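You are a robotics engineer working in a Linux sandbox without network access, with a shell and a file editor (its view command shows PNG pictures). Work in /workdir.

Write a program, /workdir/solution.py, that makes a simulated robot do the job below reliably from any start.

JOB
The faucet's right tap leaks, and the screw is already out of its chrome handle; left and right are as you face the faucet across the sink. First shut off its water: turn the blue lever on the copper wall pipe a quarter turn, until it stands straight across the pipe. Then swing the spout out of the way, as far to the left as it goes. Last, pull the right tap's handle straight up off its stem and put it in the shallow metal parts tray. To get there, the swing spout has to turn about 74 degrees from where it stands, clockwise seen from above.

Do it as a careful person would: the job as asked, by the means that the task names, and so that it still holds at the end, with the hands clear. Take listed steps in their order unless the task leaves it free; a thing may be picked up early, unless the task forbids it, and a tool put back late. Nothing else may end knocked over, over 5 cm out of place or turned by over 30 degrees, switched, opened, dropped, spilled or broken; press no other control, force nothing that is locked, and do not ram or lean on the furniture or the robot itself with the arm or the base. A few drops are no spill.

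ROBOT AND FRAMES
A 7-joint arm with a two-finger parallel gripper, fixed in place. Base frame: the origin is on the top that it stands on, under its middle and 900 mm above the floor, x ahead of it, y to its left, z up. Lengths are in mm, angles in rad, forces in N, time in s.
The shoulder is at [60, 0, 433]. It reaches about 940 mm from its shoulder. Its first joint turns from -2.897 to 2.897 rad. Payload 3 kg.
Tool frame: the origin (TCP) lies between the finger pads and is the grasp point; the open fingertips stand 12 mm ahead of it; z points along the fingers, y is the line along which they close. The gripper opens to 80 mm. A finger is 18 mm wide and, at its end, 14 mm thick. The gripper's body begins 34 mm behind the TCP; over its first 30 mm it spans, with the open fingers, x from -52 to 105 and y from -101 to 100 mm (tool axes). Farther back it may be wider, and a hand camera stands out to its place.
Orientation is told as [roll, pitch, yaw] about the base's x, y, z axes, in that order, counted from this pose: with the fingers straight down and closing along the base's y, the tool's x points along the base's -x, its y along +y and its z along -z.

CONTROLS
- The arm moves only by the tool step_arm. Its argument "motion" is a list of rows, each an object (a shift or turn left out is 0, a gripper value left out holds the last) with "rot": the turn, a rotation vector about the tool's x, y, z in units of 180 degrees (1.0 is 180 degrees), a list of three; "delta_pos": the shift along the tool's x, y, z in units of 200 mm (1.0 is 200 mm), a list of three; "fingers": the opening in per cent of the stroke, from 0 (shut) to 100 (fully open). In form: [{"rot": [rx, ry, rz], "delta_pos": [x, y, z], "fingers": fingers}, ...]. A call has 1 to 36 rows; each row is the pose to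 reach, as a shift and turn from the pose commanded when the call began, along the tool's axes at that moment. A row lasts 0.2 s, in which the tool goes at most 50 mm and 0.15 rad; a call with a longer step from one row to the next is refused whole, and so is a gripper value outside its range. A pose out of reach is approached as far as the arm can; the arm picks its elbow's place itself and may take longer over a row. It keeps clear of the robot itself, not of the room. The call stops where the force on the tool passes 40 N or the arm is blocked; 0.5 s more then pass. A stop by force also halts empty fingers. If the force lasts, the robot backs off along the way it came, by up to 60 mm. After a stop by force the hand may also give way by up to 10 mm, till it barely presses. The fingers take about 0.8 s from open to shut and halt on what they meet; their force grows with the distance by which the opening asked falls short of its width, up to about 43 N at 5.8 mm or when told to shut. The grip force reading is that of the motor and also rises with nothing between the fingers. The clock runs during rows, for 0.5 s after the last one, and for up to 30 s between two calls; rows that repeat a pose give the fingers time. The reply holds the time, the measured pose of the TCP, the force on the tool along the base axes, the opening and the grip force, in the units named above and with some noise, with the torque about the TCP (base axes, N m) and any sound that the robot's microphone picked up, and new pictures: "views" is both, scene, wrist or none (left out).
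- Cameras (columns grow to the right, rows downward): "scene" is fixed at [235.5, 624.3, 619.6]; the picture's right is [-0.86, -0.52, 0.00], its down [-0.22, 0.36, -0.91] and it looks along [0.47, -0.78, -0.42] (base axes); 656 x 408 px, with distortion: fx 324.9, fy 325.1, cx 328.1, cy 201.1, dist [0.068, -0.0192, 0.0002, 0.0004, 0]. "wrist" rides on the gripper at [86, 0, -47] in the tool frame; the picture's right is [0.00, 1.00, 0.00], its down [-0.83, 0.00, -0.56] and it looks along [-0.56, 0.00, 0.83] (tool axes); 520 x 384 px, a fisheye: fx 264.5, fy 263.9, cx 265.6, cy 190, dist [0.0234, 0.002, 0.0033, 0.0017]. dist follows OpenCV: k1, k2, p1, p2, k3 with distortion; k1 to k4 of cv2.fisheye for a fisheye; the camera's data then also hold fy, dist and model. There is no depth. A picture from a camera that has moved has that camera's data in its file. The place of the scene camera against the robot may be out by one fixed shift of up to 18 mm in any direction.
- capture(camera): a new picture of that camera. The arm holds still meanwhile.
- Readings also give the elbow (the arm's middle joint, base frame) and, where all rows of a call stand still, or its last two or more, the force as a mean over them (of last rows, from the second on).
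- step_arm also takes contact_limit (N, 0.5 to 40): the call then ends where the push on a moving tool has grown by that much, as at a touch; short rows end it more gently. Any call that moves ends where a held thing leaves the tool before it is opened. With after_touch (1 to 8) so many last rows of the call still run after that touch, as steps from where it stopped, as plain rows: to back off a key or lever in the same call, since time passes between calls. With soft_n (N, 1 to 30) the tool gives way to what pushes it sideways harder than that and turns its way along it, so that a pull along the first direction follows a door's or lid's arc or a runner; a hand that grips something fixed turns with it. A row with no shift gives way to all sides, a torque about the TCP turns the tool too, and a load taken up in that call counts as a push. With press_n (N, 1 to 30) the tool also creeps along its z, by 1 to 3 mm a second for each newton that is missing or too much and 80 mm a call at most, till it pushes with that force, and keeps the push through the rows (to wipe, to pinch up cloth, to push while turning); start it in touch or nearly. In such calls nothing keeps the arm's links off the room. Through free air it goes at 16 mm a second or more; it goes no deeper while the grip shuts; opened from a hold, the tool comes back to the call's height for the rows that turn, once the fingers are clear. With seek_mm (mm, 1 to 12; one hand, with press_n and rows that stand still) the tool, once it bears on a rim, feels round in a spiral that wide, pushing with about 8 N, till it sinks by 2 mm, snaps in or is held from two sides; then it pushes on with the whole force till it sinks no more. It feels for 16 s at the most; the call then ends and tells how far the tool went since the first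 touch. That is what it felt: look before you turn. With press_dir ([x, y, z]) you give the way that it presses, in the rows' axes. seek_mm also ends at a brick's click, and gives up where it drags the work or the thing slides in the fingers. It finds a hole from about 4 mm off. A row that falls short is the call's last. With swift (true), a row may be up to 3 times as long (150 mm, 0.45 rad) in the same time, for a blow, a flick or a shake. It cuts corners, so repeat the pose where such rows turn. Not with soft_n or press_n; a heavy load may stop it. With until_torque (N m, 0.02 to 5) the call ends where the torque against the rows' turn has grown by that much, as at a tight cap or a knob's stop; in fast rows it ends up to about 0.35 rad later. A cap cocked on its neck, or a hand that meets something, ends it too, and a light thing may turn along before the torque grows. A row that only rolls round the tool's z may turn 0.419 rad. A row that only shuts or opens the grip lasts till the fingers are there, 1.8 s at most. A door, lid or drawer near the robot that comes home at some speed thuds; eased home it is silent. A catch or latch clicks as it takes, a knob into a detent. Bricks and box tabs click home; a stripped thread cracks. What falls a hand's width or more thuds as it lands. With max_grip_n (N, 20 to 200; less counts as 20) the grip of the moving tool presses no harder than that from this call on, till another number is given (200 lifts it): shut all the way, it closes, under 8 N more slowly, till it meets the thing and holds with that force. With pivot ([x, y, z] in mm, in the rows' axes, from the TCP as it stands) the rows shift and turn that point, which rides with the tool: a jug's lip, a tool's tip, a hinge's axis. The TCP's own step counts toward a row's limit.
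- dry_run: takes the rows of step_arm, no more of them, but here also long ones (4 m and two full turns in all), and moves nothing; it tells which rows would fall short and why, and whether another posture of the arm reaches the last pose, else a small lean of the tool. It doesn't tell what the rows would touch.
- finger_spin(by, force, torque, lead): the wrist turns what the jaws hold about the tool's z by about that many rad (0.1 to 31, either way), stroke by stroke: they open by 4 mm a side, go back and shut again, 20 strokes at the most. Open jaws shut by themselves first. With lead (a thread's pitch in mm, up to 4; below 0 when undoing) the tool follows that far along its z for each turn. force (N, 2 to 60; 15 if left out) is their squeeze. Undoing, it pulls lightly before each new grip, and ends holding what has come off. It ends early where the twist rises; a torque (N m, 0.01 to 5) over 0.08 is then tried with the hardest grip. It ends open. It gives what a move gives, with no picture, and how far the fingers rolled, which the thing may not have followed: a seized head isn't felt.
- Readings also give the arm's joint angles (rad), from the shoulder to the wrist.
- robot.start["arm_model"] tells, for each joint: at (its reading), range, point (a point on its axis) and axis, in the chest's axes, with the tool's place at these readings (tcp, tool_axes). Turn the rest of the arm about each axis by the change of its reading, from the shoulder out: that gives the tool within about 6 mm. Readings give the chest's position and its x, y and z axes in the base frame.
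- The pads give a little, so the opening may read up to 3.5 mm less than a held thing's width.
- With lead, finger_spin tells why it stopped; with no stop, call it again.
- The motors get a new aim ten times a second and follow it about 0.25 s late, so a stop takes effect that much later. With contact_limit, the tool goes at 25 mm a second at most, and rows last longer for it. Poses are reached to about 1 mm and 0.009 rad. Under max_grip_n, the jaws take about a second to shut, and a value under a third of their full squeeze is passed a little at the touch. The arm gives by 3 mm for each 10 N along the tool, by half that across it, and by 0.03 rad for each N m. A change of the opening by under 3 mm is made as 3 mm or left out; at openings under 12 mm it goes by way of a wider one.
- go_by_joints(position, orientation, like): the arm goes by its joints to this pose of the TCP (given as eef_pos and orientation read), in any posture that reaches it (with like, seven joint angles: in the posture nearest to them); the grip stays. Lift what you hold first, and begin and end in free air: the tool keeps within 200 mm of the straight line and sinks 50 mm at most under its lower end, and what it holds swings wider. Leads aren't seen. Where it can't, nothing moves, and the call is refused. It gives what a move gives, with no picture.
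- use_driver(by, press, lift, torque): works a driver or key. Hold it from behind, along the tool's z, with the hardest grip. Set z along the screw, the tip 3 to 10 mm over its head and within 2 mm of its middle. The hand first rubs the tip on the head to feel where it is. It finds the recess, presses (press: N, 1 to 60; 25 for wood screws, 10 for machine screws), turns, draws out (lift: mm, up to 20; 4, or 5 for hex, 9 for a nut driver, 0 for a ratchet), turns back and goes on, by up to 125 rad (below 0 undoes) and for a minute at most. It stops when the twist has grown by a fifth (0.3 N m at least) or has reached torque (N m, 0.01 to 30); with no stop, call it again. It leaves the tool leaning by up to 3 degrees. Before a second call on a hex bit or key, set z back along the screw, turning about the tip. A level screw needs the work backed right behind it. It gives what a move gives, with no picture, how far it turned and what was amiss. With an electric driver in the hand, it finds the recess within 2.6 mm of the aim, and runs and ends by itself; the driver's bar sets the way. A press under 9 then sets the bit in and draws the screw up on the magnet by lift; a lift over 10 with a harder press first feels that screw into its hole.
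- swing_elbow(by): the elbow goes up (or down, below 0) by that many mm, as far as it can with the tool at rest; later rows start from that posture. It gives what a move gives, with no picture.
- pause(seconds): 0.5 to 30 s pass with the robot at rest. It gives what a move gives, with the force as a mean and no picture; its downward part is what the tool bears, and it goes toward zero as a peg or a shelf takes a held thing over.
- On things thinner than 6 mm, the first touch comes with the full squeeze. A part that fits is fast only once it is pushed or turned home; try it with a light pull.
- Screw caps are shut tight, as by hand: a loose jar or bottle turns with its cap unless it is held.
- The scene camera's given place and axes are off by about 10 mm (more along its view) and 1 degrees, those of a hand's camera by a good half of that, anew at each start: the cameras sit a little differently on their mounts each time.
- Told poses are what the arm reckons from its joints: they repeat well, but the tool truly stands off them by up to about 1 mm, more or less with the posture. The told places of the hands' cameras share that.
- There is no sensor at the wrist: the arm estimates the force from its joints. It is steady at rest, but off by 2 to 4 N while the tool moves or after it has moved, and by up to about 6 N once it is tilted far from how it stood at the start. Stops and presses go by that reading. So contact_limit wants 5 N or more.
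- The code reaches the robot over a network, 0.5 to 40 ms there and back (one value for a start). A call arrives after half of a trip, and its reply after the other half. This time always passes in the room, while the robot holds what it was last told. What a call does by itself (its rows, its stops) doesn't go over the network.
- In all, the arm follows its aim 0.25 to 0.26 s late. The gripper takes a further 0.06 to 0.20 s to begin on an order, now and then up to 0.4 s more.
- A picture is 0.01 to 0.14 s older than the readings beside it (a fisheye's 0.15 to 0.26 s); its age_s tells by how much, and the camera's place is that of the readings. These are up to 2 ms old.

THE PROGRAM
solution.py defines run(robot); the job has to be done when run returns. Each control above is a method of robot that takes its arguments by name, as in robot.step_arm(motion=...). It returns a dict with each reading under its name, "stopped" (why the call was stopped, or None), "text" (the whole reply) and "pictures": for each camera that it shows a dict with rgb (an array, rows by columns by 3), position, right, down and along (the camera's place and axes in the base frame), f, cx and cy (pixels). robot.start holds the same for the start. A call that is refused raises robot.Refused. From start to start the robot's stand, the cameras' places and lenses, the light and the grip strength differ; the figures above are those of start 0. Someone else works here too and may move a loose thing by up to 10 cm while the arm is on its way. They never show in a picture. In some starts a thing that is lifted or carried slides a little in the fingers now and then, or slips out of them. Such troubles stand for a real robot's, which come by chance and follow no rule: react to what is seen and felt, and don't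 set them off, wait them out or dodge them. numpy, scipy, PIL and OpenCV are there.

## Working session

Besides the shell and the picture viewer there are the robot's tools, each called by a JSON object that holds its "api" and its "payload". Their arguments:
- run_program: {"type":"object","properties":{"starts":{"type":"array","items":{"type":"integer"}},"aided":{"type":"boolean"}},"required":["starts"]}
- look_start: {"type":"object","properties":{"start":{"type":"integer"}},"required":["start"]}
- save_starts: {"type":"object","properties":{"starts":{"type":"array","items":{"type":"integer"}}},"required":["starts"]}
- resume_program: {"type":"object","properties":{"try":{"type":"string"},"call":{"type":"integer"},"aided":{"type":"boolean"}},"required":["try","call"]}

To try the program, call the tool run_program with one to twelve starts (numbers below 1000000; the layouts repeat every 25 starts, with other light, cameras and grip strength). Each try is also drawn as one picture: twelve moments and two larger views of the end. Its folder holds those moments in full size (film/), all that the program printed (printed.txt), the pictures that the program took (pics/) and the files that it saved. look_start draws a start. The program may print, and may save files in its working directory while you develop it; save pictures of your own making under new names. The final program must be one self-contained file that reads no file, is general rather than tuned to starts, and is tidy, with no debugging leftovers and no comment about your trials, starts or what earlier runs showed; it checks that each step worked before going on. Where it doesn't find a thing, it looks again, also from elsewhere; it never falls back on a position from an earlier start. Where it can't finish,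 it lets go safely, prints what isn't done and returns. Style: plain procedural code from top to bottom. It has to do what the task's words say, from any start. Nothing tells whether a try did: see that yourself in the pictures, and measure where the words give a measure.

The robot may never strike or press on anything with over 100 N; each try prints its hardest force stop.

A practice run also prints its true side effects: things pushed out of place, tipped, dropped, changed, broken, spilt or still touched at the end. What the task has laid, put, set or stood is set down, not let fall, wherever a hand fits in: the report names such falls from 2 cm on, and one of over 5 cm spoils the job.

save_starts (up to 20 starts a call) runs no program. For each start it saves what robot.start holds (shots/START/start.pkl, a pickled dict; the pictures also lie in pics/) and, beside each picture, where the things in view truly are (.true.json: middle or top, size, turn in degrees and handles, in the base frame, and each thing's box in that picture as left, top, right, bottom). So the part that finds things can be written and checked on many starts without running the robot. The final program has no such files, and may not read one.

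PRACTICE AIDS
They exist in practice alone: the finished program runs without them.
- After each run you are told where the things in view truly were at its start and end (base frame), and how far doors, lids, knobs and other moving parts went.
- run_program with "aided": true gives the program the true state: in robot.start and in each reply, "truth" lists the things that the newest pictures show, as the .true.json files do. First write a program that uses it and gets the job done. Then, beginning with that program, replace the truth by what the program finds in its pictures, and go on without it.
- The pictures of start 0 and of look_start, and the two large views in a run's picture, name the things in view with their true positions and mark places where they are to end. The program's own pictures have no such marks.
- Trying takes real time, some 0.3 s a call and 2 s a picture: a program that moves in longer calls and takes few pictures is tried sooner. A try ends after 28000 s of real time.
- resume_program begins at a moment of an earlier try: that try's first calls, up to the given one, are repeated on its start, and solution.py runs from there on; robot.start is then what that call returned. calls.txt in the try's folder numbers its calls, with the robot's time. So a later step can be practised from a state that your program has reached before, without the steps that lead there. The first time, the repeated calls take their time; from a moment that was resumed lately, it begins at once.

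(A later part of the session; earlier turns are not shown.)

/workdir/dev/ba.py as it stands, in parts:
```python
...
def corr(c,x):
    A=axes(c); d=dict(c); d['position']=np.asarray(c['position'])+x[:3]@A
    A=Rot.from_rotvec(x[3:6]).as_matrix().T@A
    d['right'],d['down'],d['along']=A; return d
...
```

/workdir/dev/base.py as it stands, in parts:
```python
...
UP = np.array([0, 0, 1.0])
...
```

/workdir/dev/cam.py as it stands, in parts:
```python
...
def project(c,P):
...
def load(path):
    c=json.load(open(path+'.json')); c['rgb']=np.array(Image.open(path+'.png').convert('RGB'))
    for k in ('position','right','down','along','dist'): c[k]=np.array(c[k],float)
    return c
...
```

```bash
cd /workdir && for s in 0 1 2 3 11 12 16; do echo == $s; grep -E "^(arc25|arc55|arc80|end|sarc0|sarc-50) " runs/006_start$s/printed.txt | sed -e 's/ o=\[[^]]*\]//; s/ T=\[[^]]*\]//; s/ gf=[0-9.]*//; s/stop=None//; s/ w=[0-9.]*//; s/ el=\[[^]]*\]//; s/ q=\[[^]]*\]//; s/t=[0-9.]* //' | cut -c1-120; done
```

```text
== 0
arc25 6 miss [ 0.5  0.3 -0.3] p=[273.9, -605.8, 323.9] F=[5.2, 17.0, 5.6] 
arc55 5 miss [-2.   1.7 -2.4] p=[250.6, -633.1, 301.1] F=[13.3, 9.9, 8.6] 
arc80 4 miss [ 4.6  1.  -2.3] p=[231.6, -644.7, 268.4] F=[10.1, -0.8, 15.4] 
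end 11 miss [  5.5   0.  -10. ] p=[228.5, -646.0, 251.1] F=[-0.3, -1.0, 1.8] stop=stopped in row 10: the force on the to
sarc0 6 miss [-0.6 -0.4 -1.4] p=[576.4, -111.5, 144.4] F=[0.5, -7.3, 6.5] 
sarc-50 5 miss [ 1.  -1.2  0.8] p=[655.9, -74.0, 142.2] F=[-8.3, -3.5, 3.6] 
== 1
arc25 6 miss [-0.3  0.2 -0.5] p=[569.8, 380.2, 324.1] F=[-14.1, 12.0, 4.5] 
arc55 5 miss [-1.5 -1.8 -2.4] p=[596.9, 356.4, 301.1] F=[-5.3, 18.5, 8.8] 
arc80 4 miss [-2.5  4.1 -1.9] p=[610.2, 338.1, 268.0] F=[-2.3, 4.3, 16.7] 
end 11 miss [ -1.8   4.5 -13.6] p=[611.8, 335.5, 254.7] F=[2.0, 0.1, 0.7] stop=stopped in row 8: the force on the tool c
sarc0 6 miss [-0.7  0.3 -0.8] p=[76.6, 681.5, 143.8] F=[4.9, 0.5, 3.9] 
sarc-50 5 miss [1.3 0.5 0.9] p=[37.9, 762.4, 142.1] F=[0.5, -3.2, 0.4] 
== 2
arc25 6 miss [-0.5 -0.7 -1. ] p=[712.0, 240.1, 324.6] F=[-11.2, 9.7, 4.7] 
arc55 5 miss [-1.4 -1.6 -2.7] p=[738.8, 215.2, 301.4] F=[0.0, 17.8, 9.2] 
arc80 4 miss [-1.3  5.5 -2.4] p=[751.0, 195.7, 268.5] F=[1.0, 2.9, 16.0] 
end 11 miss [ -0.7   4.8 -19.3] p=[752.7, 194.2, 260.4] F=[1.4, 1.2, 1.5] stop=stopped in row 6: the force on the tool c
sarc0 6 miss [-0.7  0.  -1.6] p=[218.6, 540.8, 144.6] F=[6.0, -1.2, 6.8] 
sarc-50 5 miss [1.7 0.1 1.3] p=[179.5, 621.8, 141.7] F=[-0.8, -6.1, 0.8] 
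== 3
arc25 6 miss [ 1.3  0.9 -0.9] p=[273.1, -606.4, 324.5] F=[5.4, 14.3, 7.0] 
arc55 5 miss [-2.   1.5 -2.3] p=[250.6, -632.9, 301.0] F=[13.0, 5.7, 9.2] 
arc80 4 miss [ 4.1  0.3 -1.1] p=[232.1, -644.0, 267.2] F=[6.8, 2.1, 12.3] 
end 10 miss [  2.6  -2.3 -17.9] p=[231.4, -643.7, 259.0] F=[0.1, -0.1, 0.4] stop=stopped in row 5: the force on the tool
sarc0 6 miss [-0.5  1.  -1.3] p=[576.3, -112.9, 144.3] F=[1.8, -7.7, 5.0] 
sarc-50 5 miss [ 0.1 -1.7  1.2] p=[656.8, -73.5, 141.8] F=[-5.3, -1.1, 3.5] 
== 11
arc25 6 miss [-0.6  0.6 -0.7] p=[712.1, 238.8, 324.3] F=[-10.4, 3.9, 2.4] 
arc55 5 miss [-1.5 -2.2 -2.1] p=[738.9, 215.8, 300.8] F=[-1.4, 13.0, 6.1] 
arc80 4 miss [-1.2  2.9 -1.9] p=[750.9, 198.3, 268.0] F=[0.4, 2.1, 10.3] 
end 11 miss [ -1.1   3.9 -10.2] p=[753.1, 195.1, 251.3] F=[0.3, 0.2, 0.9] stop=stopped in row 10: the force on the tool 
sarc0 6 miss [-0.4 -0.3 -0.6] p=[218.3, 541.1, 143.6] F=[4.3, 0.8, 1.8] 
sarc-50 5 miss [0.8 0.2 0.7] p=[180.4, 621.7, 142.3] F=[-2.5, -3.2, -1.4] 
== 12
arc25 6 miss [-0.2  0.1 -1.3] p=[672.2, -134.3, 324.9] F=[1.0, 14.9, 6.3] 
arc55 5 miss [-2.3  0.5 -3. ] p=[674.3, -171.3, 301.7] F=[14.1, 14.1, 12.8] 
arc80 4 miss [ 2.4  3.7 -1. ] p=[669.6, -191.9, 267.1] F=[0.4, 4.4, 17.9] 
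end 10 miss [  2.5   2.8 -17.3] p=[669.5, -194.2, 258.4] F=[0.0, 0.3, 1.2] stop=stopped in row 5: the force on the tool 
sarc0 6 miss [-1.1  0.8 -1.6] p=[537.1, 427.2, 144.6] F=[5.7, -5.1, 4.8] 
sarc-50 5 miss [ 1.8 -1.   0.5] p=[565.6, 512.3, 142.5] F=[-5.7, -5.8, 4.3] 
== 16
arc25 6 miss [-0.8  0.4 -0.6] p=[570.3, 380.0, 324.2] F=[-8.7, 9.9, 2.8] 
arc55 5 miss [-0.9  2.3 -1.8] p=[596.3, 352.3, 300.5] F=[-4.4, 10.4, 6.4] 
arc80 4 miss [-2.3  2.5 -1.8] p=[610.0, 339.7, 267.9] F=[1.9, 1.3, 14.2] 
end 11 miss [ -1.3   3.2 -10.9] p=[611.3, 336.8, 252.0] F=[0.6, -0.3, 1.4] stop=stopped in row 11: the force on the tool
sarc0 6 miss [-0.9  0.1 -1.1] p=[76.8, 681.7, 144.1] F=[4.5, 0.7, 2.9] 
sarc-50 5 miss [1.3 0.9 1.6] p=[37.9, 762.0, 141.4] F=[-0.8, -3.8, -3.6] 
```

```bash
cd /workdir && cat > dev/data.py <<'E'
import sys; sys.path.insert(0,'dev')
from ba import *
import glob
def logs(pat=('runs/005_start*','runs/006_start*')):
    out=[]
    for p in pat:
        for d in sorted(glob.glob(p)):
            log=pickle.load(open(d+'/log.pkl','rb')); T=log[-1]['truth']
            V=log[8]['truth']['cold shut-off valve']; n=np.array(V['axis'],float); n/=np.linalg.norm(n); u=np.cross(UP,n)
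            F=np.array(T['swing spout']['pivot'],float); F[2]=0
            out.append(dict(name=d,log=log,by={l['tag']:l for l in log},n=n,u=u,C=np.array(V['pivot'],float),F=F,T=T))
    return out
E
cat > dev/t7.py <<'E'
from data import *
from scipy import ndimage as ndi
def pads(cams):
    g=np.median([c['rgb'].max(2) for c in cams],0).astype(np.float32)
    g=cv2.GaussianBlur(g,(0,0),0.8)
    out=[];dbg=[]
    for lo,hi in ((90,235),(295,440)):
        w=g[215:375,lo:hi]
        k=np.unravel_index(cv2.blur(w,(25,25))[15:-15,15:-15].argmin(),(w.shape[0]-30,w.shape[1]-30)); k=(k[0]+15,k[1]+15)
        dark=np.median(w[k[0]-10:k[0]+11,k[1]-10:k[1]+11]); 
        m=w<dark+0.45*(np.median(w)-dark)
        m=ndi.binary_opening(m,iterations=2); lab,_=ndi.label(m); m=ndi.binary_fill_holes(lab==lab[k])
        y,x=np.nonzero(m); out.append((x.mean()+lo,y.mean()+215,len(x)))
        im=cv2.cvtColor(w.astype(np.uint8),cv2.COLOR_GRAY2RGB); im[m^ndi.binary_erosion(m)]=(255,0,0); dbg.append(im)
    return np.array(out),np.hstack(dbg)
def blue(c,near):
    f=cv2.GaussianBlur(c['rgb'].astype(np.float32),(0,0),0.6)
    m=(f[...,2]>1.15*f[...,0]+3)&(f[...,2]>f[...,1])
    lab,k=ndi.label(ndi.binary_closing(m,iterations=2)); uv=project(c,near)
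    d=ndi.distance_transform_edt(lab==0,return_indices=True)[1]; l=lab[d[0][int(uv[1]),int(uv[0])],d[1][int(uv[1]),int(uv[0])]]
    return ndi.binary_fill_holes(lab==l).astype(np.float32)
def planecen(c,m,O,u,n):
    a=np.arange(-60,60.1,0.5); P=O+a[None,:,None]*u+a[:,None,None]*UP
    uv=project(c,P).astype(np.float32); w=cv2.remap(m,uv[...,0],uv[...,1],cv2.INTER_LINEAR)
    return project(c,(P*w[...,None]).sum((0,1))/w.sum())
if __name__=='__main__':
    L=logs(); D=[]; dbg=[]
    for d in L:
        cams=[l['cam'] for l in d['log'][:7]]
        p,im=pads(cams); dbg.append(im)
        obs=[]
        for tag in ('survey-90','survey-60','survey-30','survey0','survey30','survey60','lever1','lever2','lever3','lever4','lever7'):
            l=d['by'][tag]; c=l['cam']; a=np.radians(l['truth']['cold shut-off valve']['now'])
            O=d['C']+3*d['n']+65*(UP*np.sin(a)+d['u']*np.cos(a))
            uv=project(c,O)
            if tag.startswith('s') and not(40<uv[0]<480 and 30<uv[1]<235): continue
            obs.append((c,O,planecen(c,blue(c,O),O,d['u'],d['n'])))
        D.append((p,obs,d)); print(d['name'],p.round(1).tolist(),len(obs))
    Image.fromarray(np.vstack([np.hstack(dbg[:4]),np.hstack(dbg[4:])])).save('dev/a.png')
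    c0=dict(L[0]['log'][0]['cam']); c0.update(position=np.array([85,0,-47.6]),right=np.array([0,1.,0]),down=np.array([-.827,0,-.5622]),along=np.array([-.5622,0,.827]))
    def res(z):
        out=[]
        for k,(p,obs,d) in enumerate(D):
            x=z[5+6*k:11+6*k]
            out.append(2*(project(corr(c0,x),[[z[0],-z[1],z[2]],[z[0],z[1],z[2]]])-p[:,:2]).ravel())
            for c,O,uv in obs:
                O=O+z[3]*d['n']+z[4]*(O-d['C']-3*d['n'])/65
                out.append((project(corr(c,x),O)-uv)/(0.3+200/np.linalg.norm(O-c['position'])))
            out.append(np.r_[x[:3]/6,np.degrees(x[3:])/0.6])
        return np.concatenate(out)
    r=least_squares(res,np.r_[4,43,1,0,0,np.zeros(6*len(D))],x_scale='jac',loss='soft_l1'); z=r.x
    print(z[:5].round(2),np.sqrt(np.diag(np.linalg.inv(r.jac.T@r.jac)))[:5].round(2),r.fun.std())
    for k in range(len(D)): x=z[5+6*k:11+6*k]; print(D[k][2]['name'],x[:3].round(1),np.degrees(x[3:]).round(2))
    pickle.dump({D[k][2]['name']:z[5+6*k:11+6*k] for k in range(len(D))},open('dev/xs.pkl','wb'))
E
PYTHONPATH=dev python3 dev/t7.py
```

```text
Traceback (most recent call last):
  File "/workdir/dev/t7.py", line 1, in <module>
    from data import *
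  File "/workdir/dev/data.py", line 2, in <module>
    from ba import *
  File "/workdir/dev/ba.py", line 2, in <module>
    from cam import *
  File "/workdir/dev/cam.py", line 1, in <module>
    import numpy as np, cv2, pickle, json
ModuleNotFoundError: No module named 'cv2'
```

View /workdir/dev/a.png

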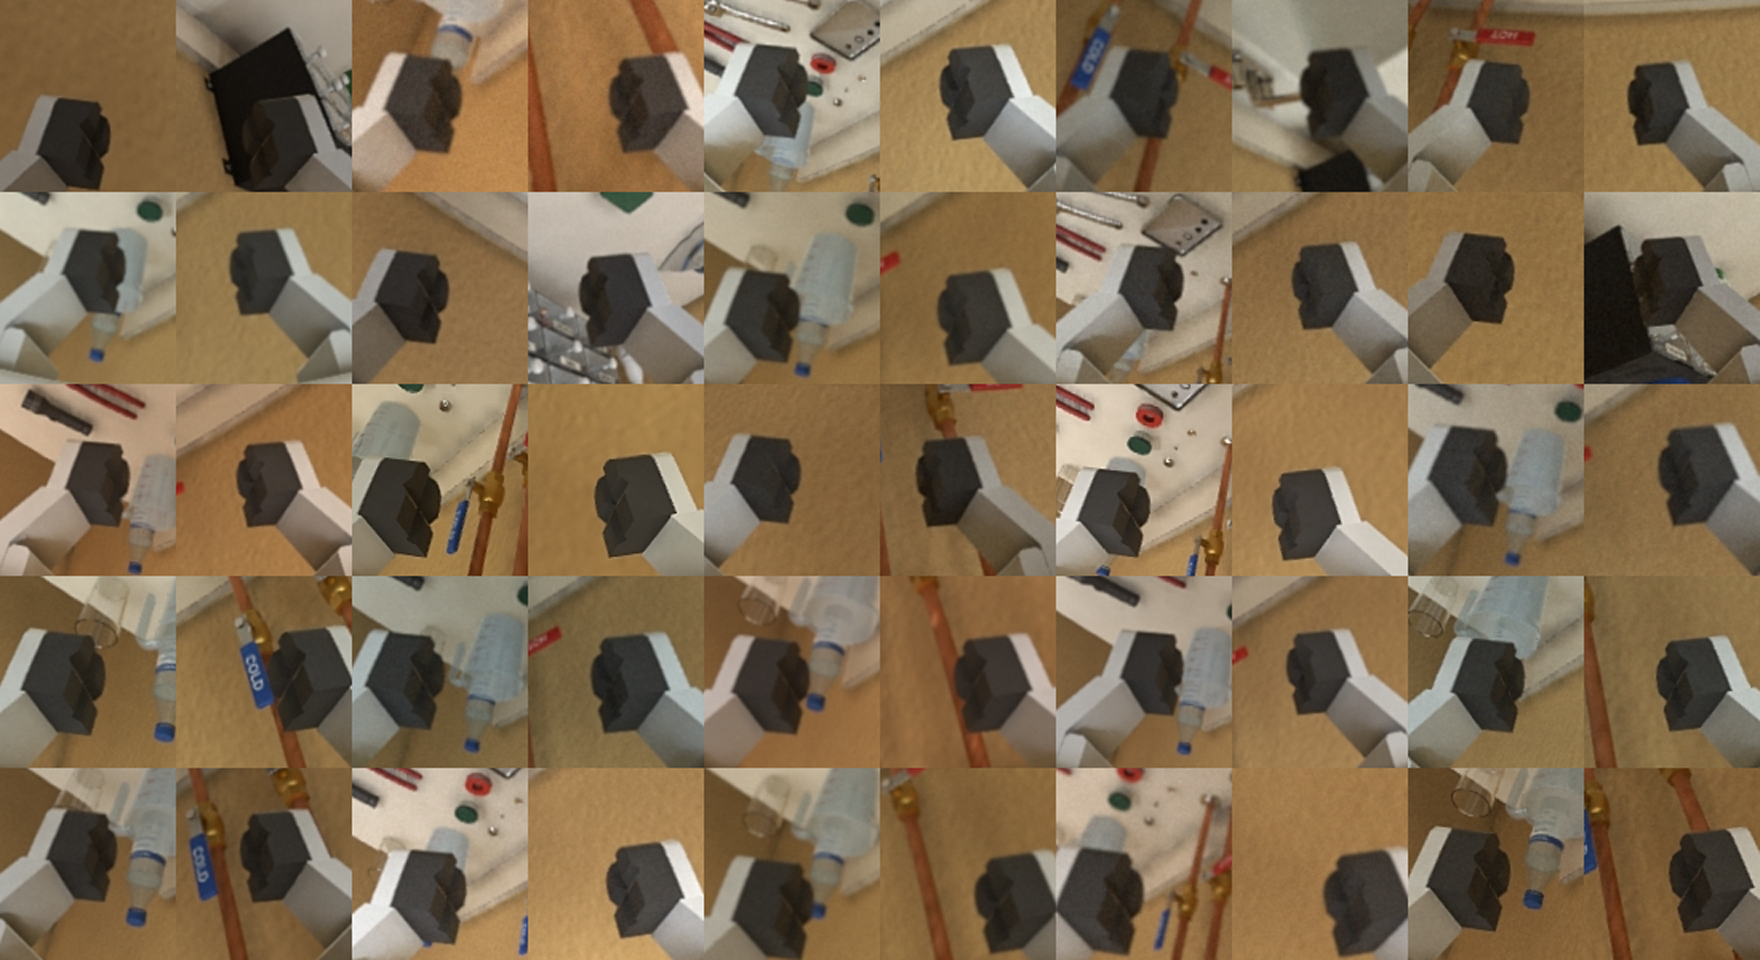

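```bash
cd /workdir && python3 dev/t7.py
```

```text
runs/005_start4 [[157.1, 297.8, 1436.0], [364.9, 298.8, 1456.0]] 7
runs/006_start0 [[147.0, 323.8, 1889.0], [383.0, 323.2, 1876.0]] 7
runs/006_start1 [[145.6, 298.8, 2093.0], [393.2, 298.6, 2133.0]] 7
runs/006_start11 [[131.0, 310.9, 2238.0], [384.8, 309.8, 2293.0]] 6
runs/006_start12 [[139.6, 293.1, 1661.0], [361.4, 295.0, 1678.0]] 7
runs/006_start16 [[134.4, 299.2, 2106.0], [381.6, 301.0, 2141.0]] 7
runs/006_start2 [[143.2, 290.7, 1925.0], [378.2, 291.7, 1930.0]] 7
runs/006_start3 [[155.8, 292.3, 1726.0], [382.4, 292.0, 1755.0]] 7
[ 0.85 44.25  2.46 -0.06 -2.15] [4.44 2.34 2.58 0.72 0.37] 0.813936708845022
runs/005_start4 [  1.4  -3.2 -13.2] [ 0.85  0.31 -0.11]
runs/006_start0 [-0.7 -8.5  3.6] [ 0.17  0.44 -0.05]
runs/006_start1 [-2.   2.3  5.8] [-0.11  0.19 -0.12]
runs/006_start11 [3.7 0.1 8.9] [0.49 0.03 0.81]
runs/006_start12 [ 5.5 -0.4 -5.5] [-0.2   0.64  0.12]
runs/006_start16 [2.6 1.7 5.9] [-0.17  0.24 -0.11]
runs/006_start2 [0.5 2.4 0.3] [-0.58  0.75 -0.26]
runs/006_start3 [-0.4  1.7 -3.8] [ 0.15 -0.5   0.12]
```

```bash
cd /workdir; ls; ls dev runs; cat solution.py; cat dev/cam.py dev/data.py dev/t7.py dev/kin.py
```

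```text
dev
pics
runs
shots
solution.py
start0
dev:
a.png
b.png
ba.py
ba2.py
base.py
cam.py
data.py
kin.py
m_scene_0.png
m_scene_18.png
m_scene_9.png
m_wrist_0.png
m_wrist_18.png
m_wrist_9.png
mont.py
sum.py
t1.py
t2.py
t3.py
t4.py
t5.py
t6.py
t7.py
x4.npy
xs.pkl

runs:
002_start1
004_start4
005_start4
006_start0
006_start1
006_start11
006_start12
006_start16
006_start2
006_start3
import pickle
import numpy as np
import cv2
from scipy.spatial.transform import Rotation as Rot

R0 = np.diag([-1.0, 1.0, -1.0])
UP = np.array([0, 0, 1.0])
def pose(r):
    return np.array(r["eef_pos"], float), Rot.from_euler("xyz", r["orientation"]).as_matrix() @ R0
def rows_to(p0, Ra, way, fingers=None, step=40.0, turn=0.13):
    rows = []
    p, R = p0, Ra
    for q, Q in way:
        w = Rot.from_matrix(R.T @ Q).as_rotvec()
        n = int(max(1, np.ceil(np.linalg.norm(q - p) / step), np.ceil(np.linalg.norm(w) / turn)))
        for k in range(1, n + 1):
            pk = p + (q - p) * k / n
            Rk = R @ Rot.from_rotvec(w * k / n).as_matrix()
            row = {"rot": (Rot.from_matrix(Ra.T @ Rk).as_rotvec() / np.pi).tolist(), "delta_pos": (Ra.T @ (pk - p0) / 200).tolist()}
            if fingers is not None: row["fingers"] = fingers
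            rows.append(row)
        p, R = q, Q
    return rows
def brief(r):
    return f"t={r['t']} p={r['eef_pos']} o={r['orientation']} F={r['force']} T={r['ft_torque']} w={r['width']} gf={r['gripper_force']} q={r['joint angles']} el={r['elbow']} stop={r['stopped']}"
def tool(yaw, tilt, roll=0.0):
    return Rot.from_euler("z", np.radians(yaw)).as_matrix() @ Rot.from_euler("y", -np.radians(tilt)).as_matrix() @ R0 @ Rot.from_euler("z", np.radians(roll)).as_matrix()
def run(robot):
    S = {"r": robot.start}
    log = []
    T = {}
    def note(r):
        S["r"] = r
        for t in r.get("truth", []): T[t["name"]] = t
    note(robot.start)
    def go(way, tag="", fingers=None, step=40.0, **kw):
        p, R = pose(S["r"])
        rows = rows_to(p, R, way, fingers, step)
        r = robot.step_arm(motion=rows, **kw); note(r)
        print(tag, len(rows), "miss", np.round(way[-1][0] - pose(r)[0], 1), brief(r))
        return r
    def look(tag):
        r = robot.capture(camera="wrist")
        if not log: print(r.keys(), r["text"])
        for t in r.get("truth", []): T[t["name"]] = t
        log.append(dict(tag=tag, cam=r["pictures"]["wrist"], r={k: v for k, v in S["r"].items() if k != "pictures"}, truth=dict(T)))
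        pickle.dump(log, open("log.pkl", "wb"))
    def grip(f):
        note(robot.step_arm(motion=[{"fingers": f}]))
    p, R = pose(S["r"])
    az0 = np.degrees(np.arctan2(p[1], p[0] - 60))
    azs = [-90, -60, -30, 0, 30, 60, 90]
    if az0 > 0: azs = azs[::-1]
    def out(az, rad=400, z=520): return np.array([60 + rad * np.cos(np.radians(az)), rad * np.sin(np.radians(az)), z]), tool(az, 12)
    def like(az): return [np.radians(az), -0.5, 0, 2.3, 0, 1.1, 0]
    def joints(az):
        q, Q = out(az)
        r = robot.go_by_joints(position=q.tolist(), orientation=Rot.from_matrix(Q @ R0).as_euler("xyz").tolist(), like=like(az)); note(r)
        print("joints", brief(r))
    joints(az0)
    for az in azs:
        joints(az); look(f"survey{az}")
    V = T["cold shut-off valve"]; n = np.array(V["axis"], float); n /= np.linalg.norm(n); u = np.cross(UP, n)
    H = np.degrees(np.arctan2(-n[1], -n[0]))
    C = np.array(V["pivot"], float) + 3 * n
    azl = np.degrees(np.arctan2(C[1], C[0] - 60))
    joints(azl)
    go([(C + 130 * n - 70 * u + 150 * UP, tool(H - 20, 15))], "lv1"); look("lever1")
    go([(C + 130 * n + 70 * u + 150 * UP, tool(H + 20, 15))], "lv2"); look("lever2")
    def lp(a, out=2):
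        t = np.radians(a); d = u * np.sin(t) + UP * np.cos(t); tt = u * np.cos(t) - UP * np.sin(t)
        return C + 85 * d - 8.5 * tt - 14 * u + 13 * UP + out * n, tool(H, np.interp(a, [25, 75], [38, 18]))
    q, Q = lp(-8)
    go([(q + 70 * n + 40 * UP, Q)], "pre"); look("lever3")
    grip(0); look("shut")
    go([(q, Q)], "in", step=12); look("lever4")
    for a in (0, 10, 25, 40, 55, 70, 80):
        go([lp(a - 5), lp(a)], f"arc{a}", step=6)
    look("lever5")
    r = go([lp(85), lp(90), lp(97)], "end", step=3, contact_limit=10); print(r["text"]); look("lever6")
    print(T["cold shut-off valve"])
    p, R = pose(S["r"])
    go([(p + 20 * UP + 5 * n, R), (p + 80 * UP + 80 * n, R)], "off", step=15)
    grip(100)
    go([(C + 130 * n + 50 * u + 120 * UP, tool(H, 15))], "lv7"); look("lever7")
    go([out(azl)], "back")
    joints(azl)
    F = np.array(T["swing spout"]["pivot"], float); F[2] = 0
    azf = np.degrees(np.arctan2(F[1], F[0] - 60))
    joints(azf)
    go([(F + 110 * n - 40 * u + 280 * UP, tool(H, 0))], "f1"); look("faucet1")
    go([(F + 60 * n + 130 * u + 240 * UP, tool(H + 50, 5))], "f2"); look("faucet2")
    def sp(b, z=143):
        t = np.radians(b); e = n * np.cos(t) + u * np.sin(t); tt = u * np.cos(t) - n * np.sin(t)
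        return F + 105 * e + 8 * tt + 14 * u + 9 * n + z * UP, tool(H, 8)
    go([sp(30, 220)], "spre"); look("faucet3")
    grip(0)
    go([sp(30)], "sin", step=12); look("faucet4")
    for b in (15, 0, -20, -40, -50):
        go([sp(b + 10), sp(b + 5), sp(b)], f"sarc{b}", step=8)
    r = go([sp(-55), sp(-60), sp(-68)], "send", step=3, contact_limit=8); print(r["text"]); look("faucet5")
    print(T["swing spout"])
    go([sp(-50), sp(-50, 230)], "soff", step=15)
    grip(100)
    go([(F + 90 * n + 30 * u + 230 * UP, tool(H, 0))], "f6"); look("faucet6")
    go([(F + 40 * n + 120 * u + 220 * UP, tool(H + 75, 15))], "f7"); look("faucet7")
    go([(F + 35 * n + 100 * u + 150 * UP, tool(H + 80, 25))], "f8"); look("faucet8")
    go([(F + 60 * n + 160 * u + 180 * UP, tool(H + 80, 25)), (F + 130 * n + 420 * u + 200 * UP, tool(H + 80, 10))], "t1"); look("tray1")
    go([(F + 130 * n + 470 * u + 130 * UP, tool(H + 80, 20))], "t2"); look("tray2")
import numpy as np, cv2, pickle, json
from PIL import Image
def Kof(c): return np.array([[c['f'],0,c['cx']],[0,c.get('fy',c['f']),c['cy']],[0,0,1.0]])
def axes(c): return np.array([c['right'],c['down'],c['along']],float)
def project(c,P):
    P=np.asarray(P,float); Q=(P.reshape(-1,3)-np.asarray(c['position']))@axes(c).T
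    d=np.asarray(c['dist'],float)
    r=np.hypot(Q[:,0],Q[:,1])+1e-9
    if c['model']=='fisheye':
        th=np.arctan2(r,Q[:,2]); t2=th*th
        s=th*(1+t2*(d[0]+t2*(d[1]+t2*(d[2]+t2*d[3]))))/r
        x,y=Q[:,0]*s,Q[:,1]*s
    else:
        x,y=Q[:,0]/Q[:,2],Q[:,1]/Q[:,2]; r2=x*x+y*y; k=1+d[0]*r2+d[1]*r2*r2
        x,y=x*k+2*d[2]*x*y+d[3]*(r2+2*x*x),y*k+d[2]*(r2+2*y*y)+2*d[3]*x*y
    return np.stack([c['f']*x+c['cx'],c['fy']*y+c['cy']],-1).reshape(P.shape[:-1]+(2,))
def rays(c,uv):
    uv=np.asarray(uv,float).reshape(-1,1,2)
    if c['model']=='fisheye': n=cv2.fisheye.undistortPoints(uv,Kof(c),np.asarray(c['dist'],float))
    else: n=cv2.undistortPoints(uv,Kof(c),np.asarray(c['dist'],float))
    d=np.c_[n.reshape(-1,2),np.ones(len(n))]@axes(c)
    return d/np.linalg.norm(d,axis=1,keepdims=True)
def tri(obs):
    A=np.zeros((3,3));b=np.zeros(3)
    for c,uv in obs:
        d=rays(c,uv)[0];M=np.eye(3)-np.outer(d,d);A+=M;b+=M@np.asarray(c['position'])
    P=np.linalg.solve(A,b)
    return P,[np.round(project(c,P)-uv,1).tolist() for c,uv in obs]
def load(path):
    c=json.load(open(path+'.json')); c['rgb']=np.array(Image.open(path+'.png').convert('RGB'))
    for k in ('position','right','down','along','dist'): c[k]=np.array(c[k],float)
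    return c
def ortho(c,O,a,b,ra,rb,res):
    A=np.arange(ra[0],ra[1],res);B=np.arange(rb[0],rb[1],res)
    P=np.asarray(O,float)+A[None,:,None]*np.asarray(a,float)+B[:,None,None]*np.asarray(b,float)
    uv=project(c,P).astype(np.float32)
    return cv2.remap(c['rgb'],uv[...,0],uv[...,1],cv2.INTER_CUBIC)
def grid(im,ra,rb,res,step):
    im=im.copy()
    for a in np.arange(np.ceil(ra[0]/step)*step,ra[1],step):
        x=int((a-ra[0])/res); im[:,x]=im[:,x]*0.6+np.array([0,255,255])*0.4; cv2.putText(im,str(int(a)),(x+1,10),0,0.33,(0,0,255),1)
    for b in np.arange(np.ceil(rb[0]/step)*step,rb[1],step):
        y=int((b-rb[0])/res); im[y]=im[y]*0.6+np.array([0,255,255])*0.4; cv2.putText(im,str(int(b)),(1,y-1),0,0.33,(0,0,255),1)
    return im
import sys; sys.path.insert(0,'dev')
from ba import *
import glob
def logs(pat=('runs/005_start*','runs/006_start*')):
    out=[]
    for p in pat:
        for d in sorted(glob.glob(p)):
            log=pickle.load(open(d+'/log.pkl','rb')); T=log[-1]['truth']
            V=log[8]['truth']['cold shut-off valve']; n=np.array(V['axis'],float); n/=np.linalg.norm(n); u=np.cross(UP,n)
            F=np.array(T['swing spout']['pivot'],float); F[2]=0
            out.append(dict(name=d,log=log,by={l['tag']:l for l in log},n=n,u=u,C=np.array(V['pivot'],float),F=F,T=T))
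    return out
from data import *
from scipy import ndimage as ndi
def pads(cams):
    g=np.median([c['rgb'].max(2) for c in cams],0).astype(np.float32)
    g=cv2.GaussianBlur(g,(0,0),0.8)
    out=[];dbg=[]
    for lo,hi in ((90,235),(295,440)):
        w=g[215:375,lo:hi]
        k=np.unravel_index(cv2.blur(w,(25,25))[15:-15,15:-15].argmin(),(w.shape[0]-30,w.shape[1]-30)); k=(k[0]+15,k[1]+15)
        dark=np.median(w[k[0]-10:k[0]+11,k[1]-10:k[1]+11]); 
        m=w<dark+0.45*(np.median(w)-dark)
        m=ndi.binary_opening(m,iterations=2); lab,_=ndi.label(m); m=ndi.binary_fill_holes(lab==lab[k])
        y,x=np.nonzero(m); out.append((x.mean()+lo,y.mean()+215,len(x)))
        im=cv2.cvtColor(w.astype(np.uint8),cv2.COLOR_GRAY2RGB); im[m^ndi.binary_erosion(m)]=(255,0,0); dbg.append(im)
    return np.array(out),np.hstack(dbg)
def blue(c,near):
    f=cv2.GaussianBlur(c['rgb'].astype(np.float32),(0,0),0.6)
    m=(f[...,2]>1.15*f[...,0]+3)&(f[...,2]>f[...,1])
    lab,k=ndi.label(ndi.binary_closing(m,iterations=2)); uv=project(c,near)
    d=ndi.distance_transform_edt(lab==0,return_indices=True)[1]; l=lab[d[0][int(uv[1]),int(uv[0])],d[1][int(uv[1]),int(uv[0])]]
    return ndi.binary_fill_holes(lab==l).astype(np.float32)
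def planecen(c,m,O,u,n):
    a=np.arange(-60,60.1,0.5); P=O+a[None,:,None]*u+a[:,None,None]*UP
    uv=project(c,P).astype(np.float32); w=cv2.remap(m,uv[...,0],uv[...,1],cv2.INTER_LINEAR)
    return project(c,(P*w[...,None]).sum((0,1))/w.sum())
if __name__=='__main__':
    L=logs(); D=[]; dbg=[]
    for d in L:
        cams=[l['cam'] for l in d['log'][:7]]
        p,im=pads(cams); dbg.append(im)
        obs=[]
        for tag in ('survey-90','survey-60','survey-30','survey0','survey30','survey60','lever1','lever2','lever3','lever4','lever7'):
            l=d['by'][tag]; c=l['cam']; a=np.radians(l['truth']['cold shut-off valve']['now'])
            O=d['C']+3*d['n']+65*(UP*np.sin(a)+d['u']*np.cos(a))
            uv=project(c,O)
            if tag.startswith('s') and not(40<uv[0]<480 and 30<uv[1]<235): continue
            obs.append((c,O,planecen(c,blue(c,O),O,d['u'],d['n'])))
        D.append((p,obs,d)); print(d['name'],p.round(1).tolist(),len(obs))
    Image.fromarray(np.vstack([np.hstack(dbg[:4]),np.hstack(dbg[4:])])).save('dev/a.png')
    c0=dict(L[0]['log'][0]['cam']); c0.update(position=np.array([85,0,-47.6]),right=np.array([0,1.,0]),down=np.array([-.827,0,-.5622]),along=np.array([-.5622,0,.827]))
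    def res(z):
        out=[]
        for k,(p,obs,d) in enumerate(D):
            x=z[5+6*k:11+6*k]
            out.append(2*(project(corr(c0,x),[[z[0],-z[1],z[2]],[z[0],z[1],z[2]]])-p[:,:2]).ravel())
            for c,O,uv in obs:
                O=O+z[3]*d['n']+z[4]*(O-d['C']-3*d['n'])/65
                out.append((project(corr(c,x),O)-uv)/(0.3+200/np.linalg.norm(O-c['position'])))
            out.append(np.r_[x[:3]/6,np.degrees(x[3:])/0.6])
        return np.concatenate(out)
    r=least_squares(res,np.r_[4,43,1,0,0,np.zeros(6*len(D))],x_scale='jac',loss='soft_l1'); z=r.x
    print(z[:5].round(2),np.sqrt(np.diag(np.linalg.inv(r.jac.T@r.jac)))[:5].round(2),r.fun.std())
    for k in range(len(D)): x=z[5+6*k:11+6*k]; print(D[k][2]['name'],x[:3].round(1),np.degrees(x[3:]).round(2))
    pickle.dump({D[k][2]['name']:z[5+6*k:11+6*k] for k in range(len(D))},open('dev/xs.pkl','wb'))
import sys; sys.path.insert(0,'dev')
import pickle,numpy as np
from base import *
from scipy.optimize import least_squares
s0=pickle.load(open('shots/0/start.pkl','rb')); AM=s0['arm_model']
LO,HI=np.array(AM['range']).T
def fk(q,all_=False):
    R=np.eye(3);t=np.array([0,0,433.]);pts=[]
    for a,p,d in zip(AM['axis'],AM['point'],np.array(q)-AM['at']):
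        a=np.array(a)/np.linalg.norm(a);p=np.array(p)
        pts.append(R@p+t)
        Q=Rot.from_rotvec(a*d).as_matrix()
        t=t+R@(p-Q@p);R=R@Q
    T=R@np.array(AM['tool_axes']).T; P=R@np.array(AM['tcp'])+t
    return (P,T,pts) if all_ else (P,T)
def ik(P,T,q0=None,w=None):
    if q0 is None:
        az=np.arctan2(P[1],P[0]-60); yaw=np.arctan2(-T[1,0],-T[0,0]); q0=np.array([az,0.3,0,1.9,0,0.8,np.clip((az-yaw+np.pi+0.8)%(2*np.pi)-np.pi-0.8,-3.5,2)])
    w=np.array([0,0,1,0,0,0,0])*0.5+0.02 if w is None else w
    def f(q):
        p,R=fk(q); return np.r_[(p-P),300*Rot.from_matrix(R.T@T).as_rotvec(),w*(q-q0)]
    r=least_squares(f,np.clip(q0,LO+1e-3,HI-1e-3),bounds=(LO,HI))
    return r.x,np.linalg.norm(r.fun[:6])
ST={0:((672,-177),-45),1:((141,778),45),2:((283,637),45),4:((650,450),0)}
def room(k,u,n,z):
    (x,y),h=ST[k];h=np.radians(h);f=np.array([np.cos(h),np.sin(h),0]);r=np.array([np.sin(h),-np.cos(h),0])
    return np.array([x,y,z])+u*r-n*f
if __name__=='__main__':
    np.set_printoptions(precision=2,suppress=True,linewidth=150)
    def show(name,u,n,z,yaw,tilt,roll=0):
        print(name,(u,n,z,yaw,tilt,roll))
        for k in ST:
            q,e=ik(room(k,u,n,z),tool(ST[k][1]+yaw,tilt,roll)); print('   ',k,q,round(e,1))
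    show('lever',555,-24,315,0,40); show('lever end',655,-24,245,0,40); show('lever pre',555,60,400,0,40)
    show('lever',555,-24,315,0,30);show('lever pre',555,60,380,0,30)
    show('spout',50,110,140,0,15);show('spout end',-90,70,140,0,15)
    show('handle',55,0,58,90,25);show('handle',55,0,58,60,25);show('handle',55,0,58,45,30);show('handle up',55,0,140,60,25)
    show('tray',470,150,35,60,25);show('tray',470,150,35,90,25);show('tray',470,150,35,0,25)
```

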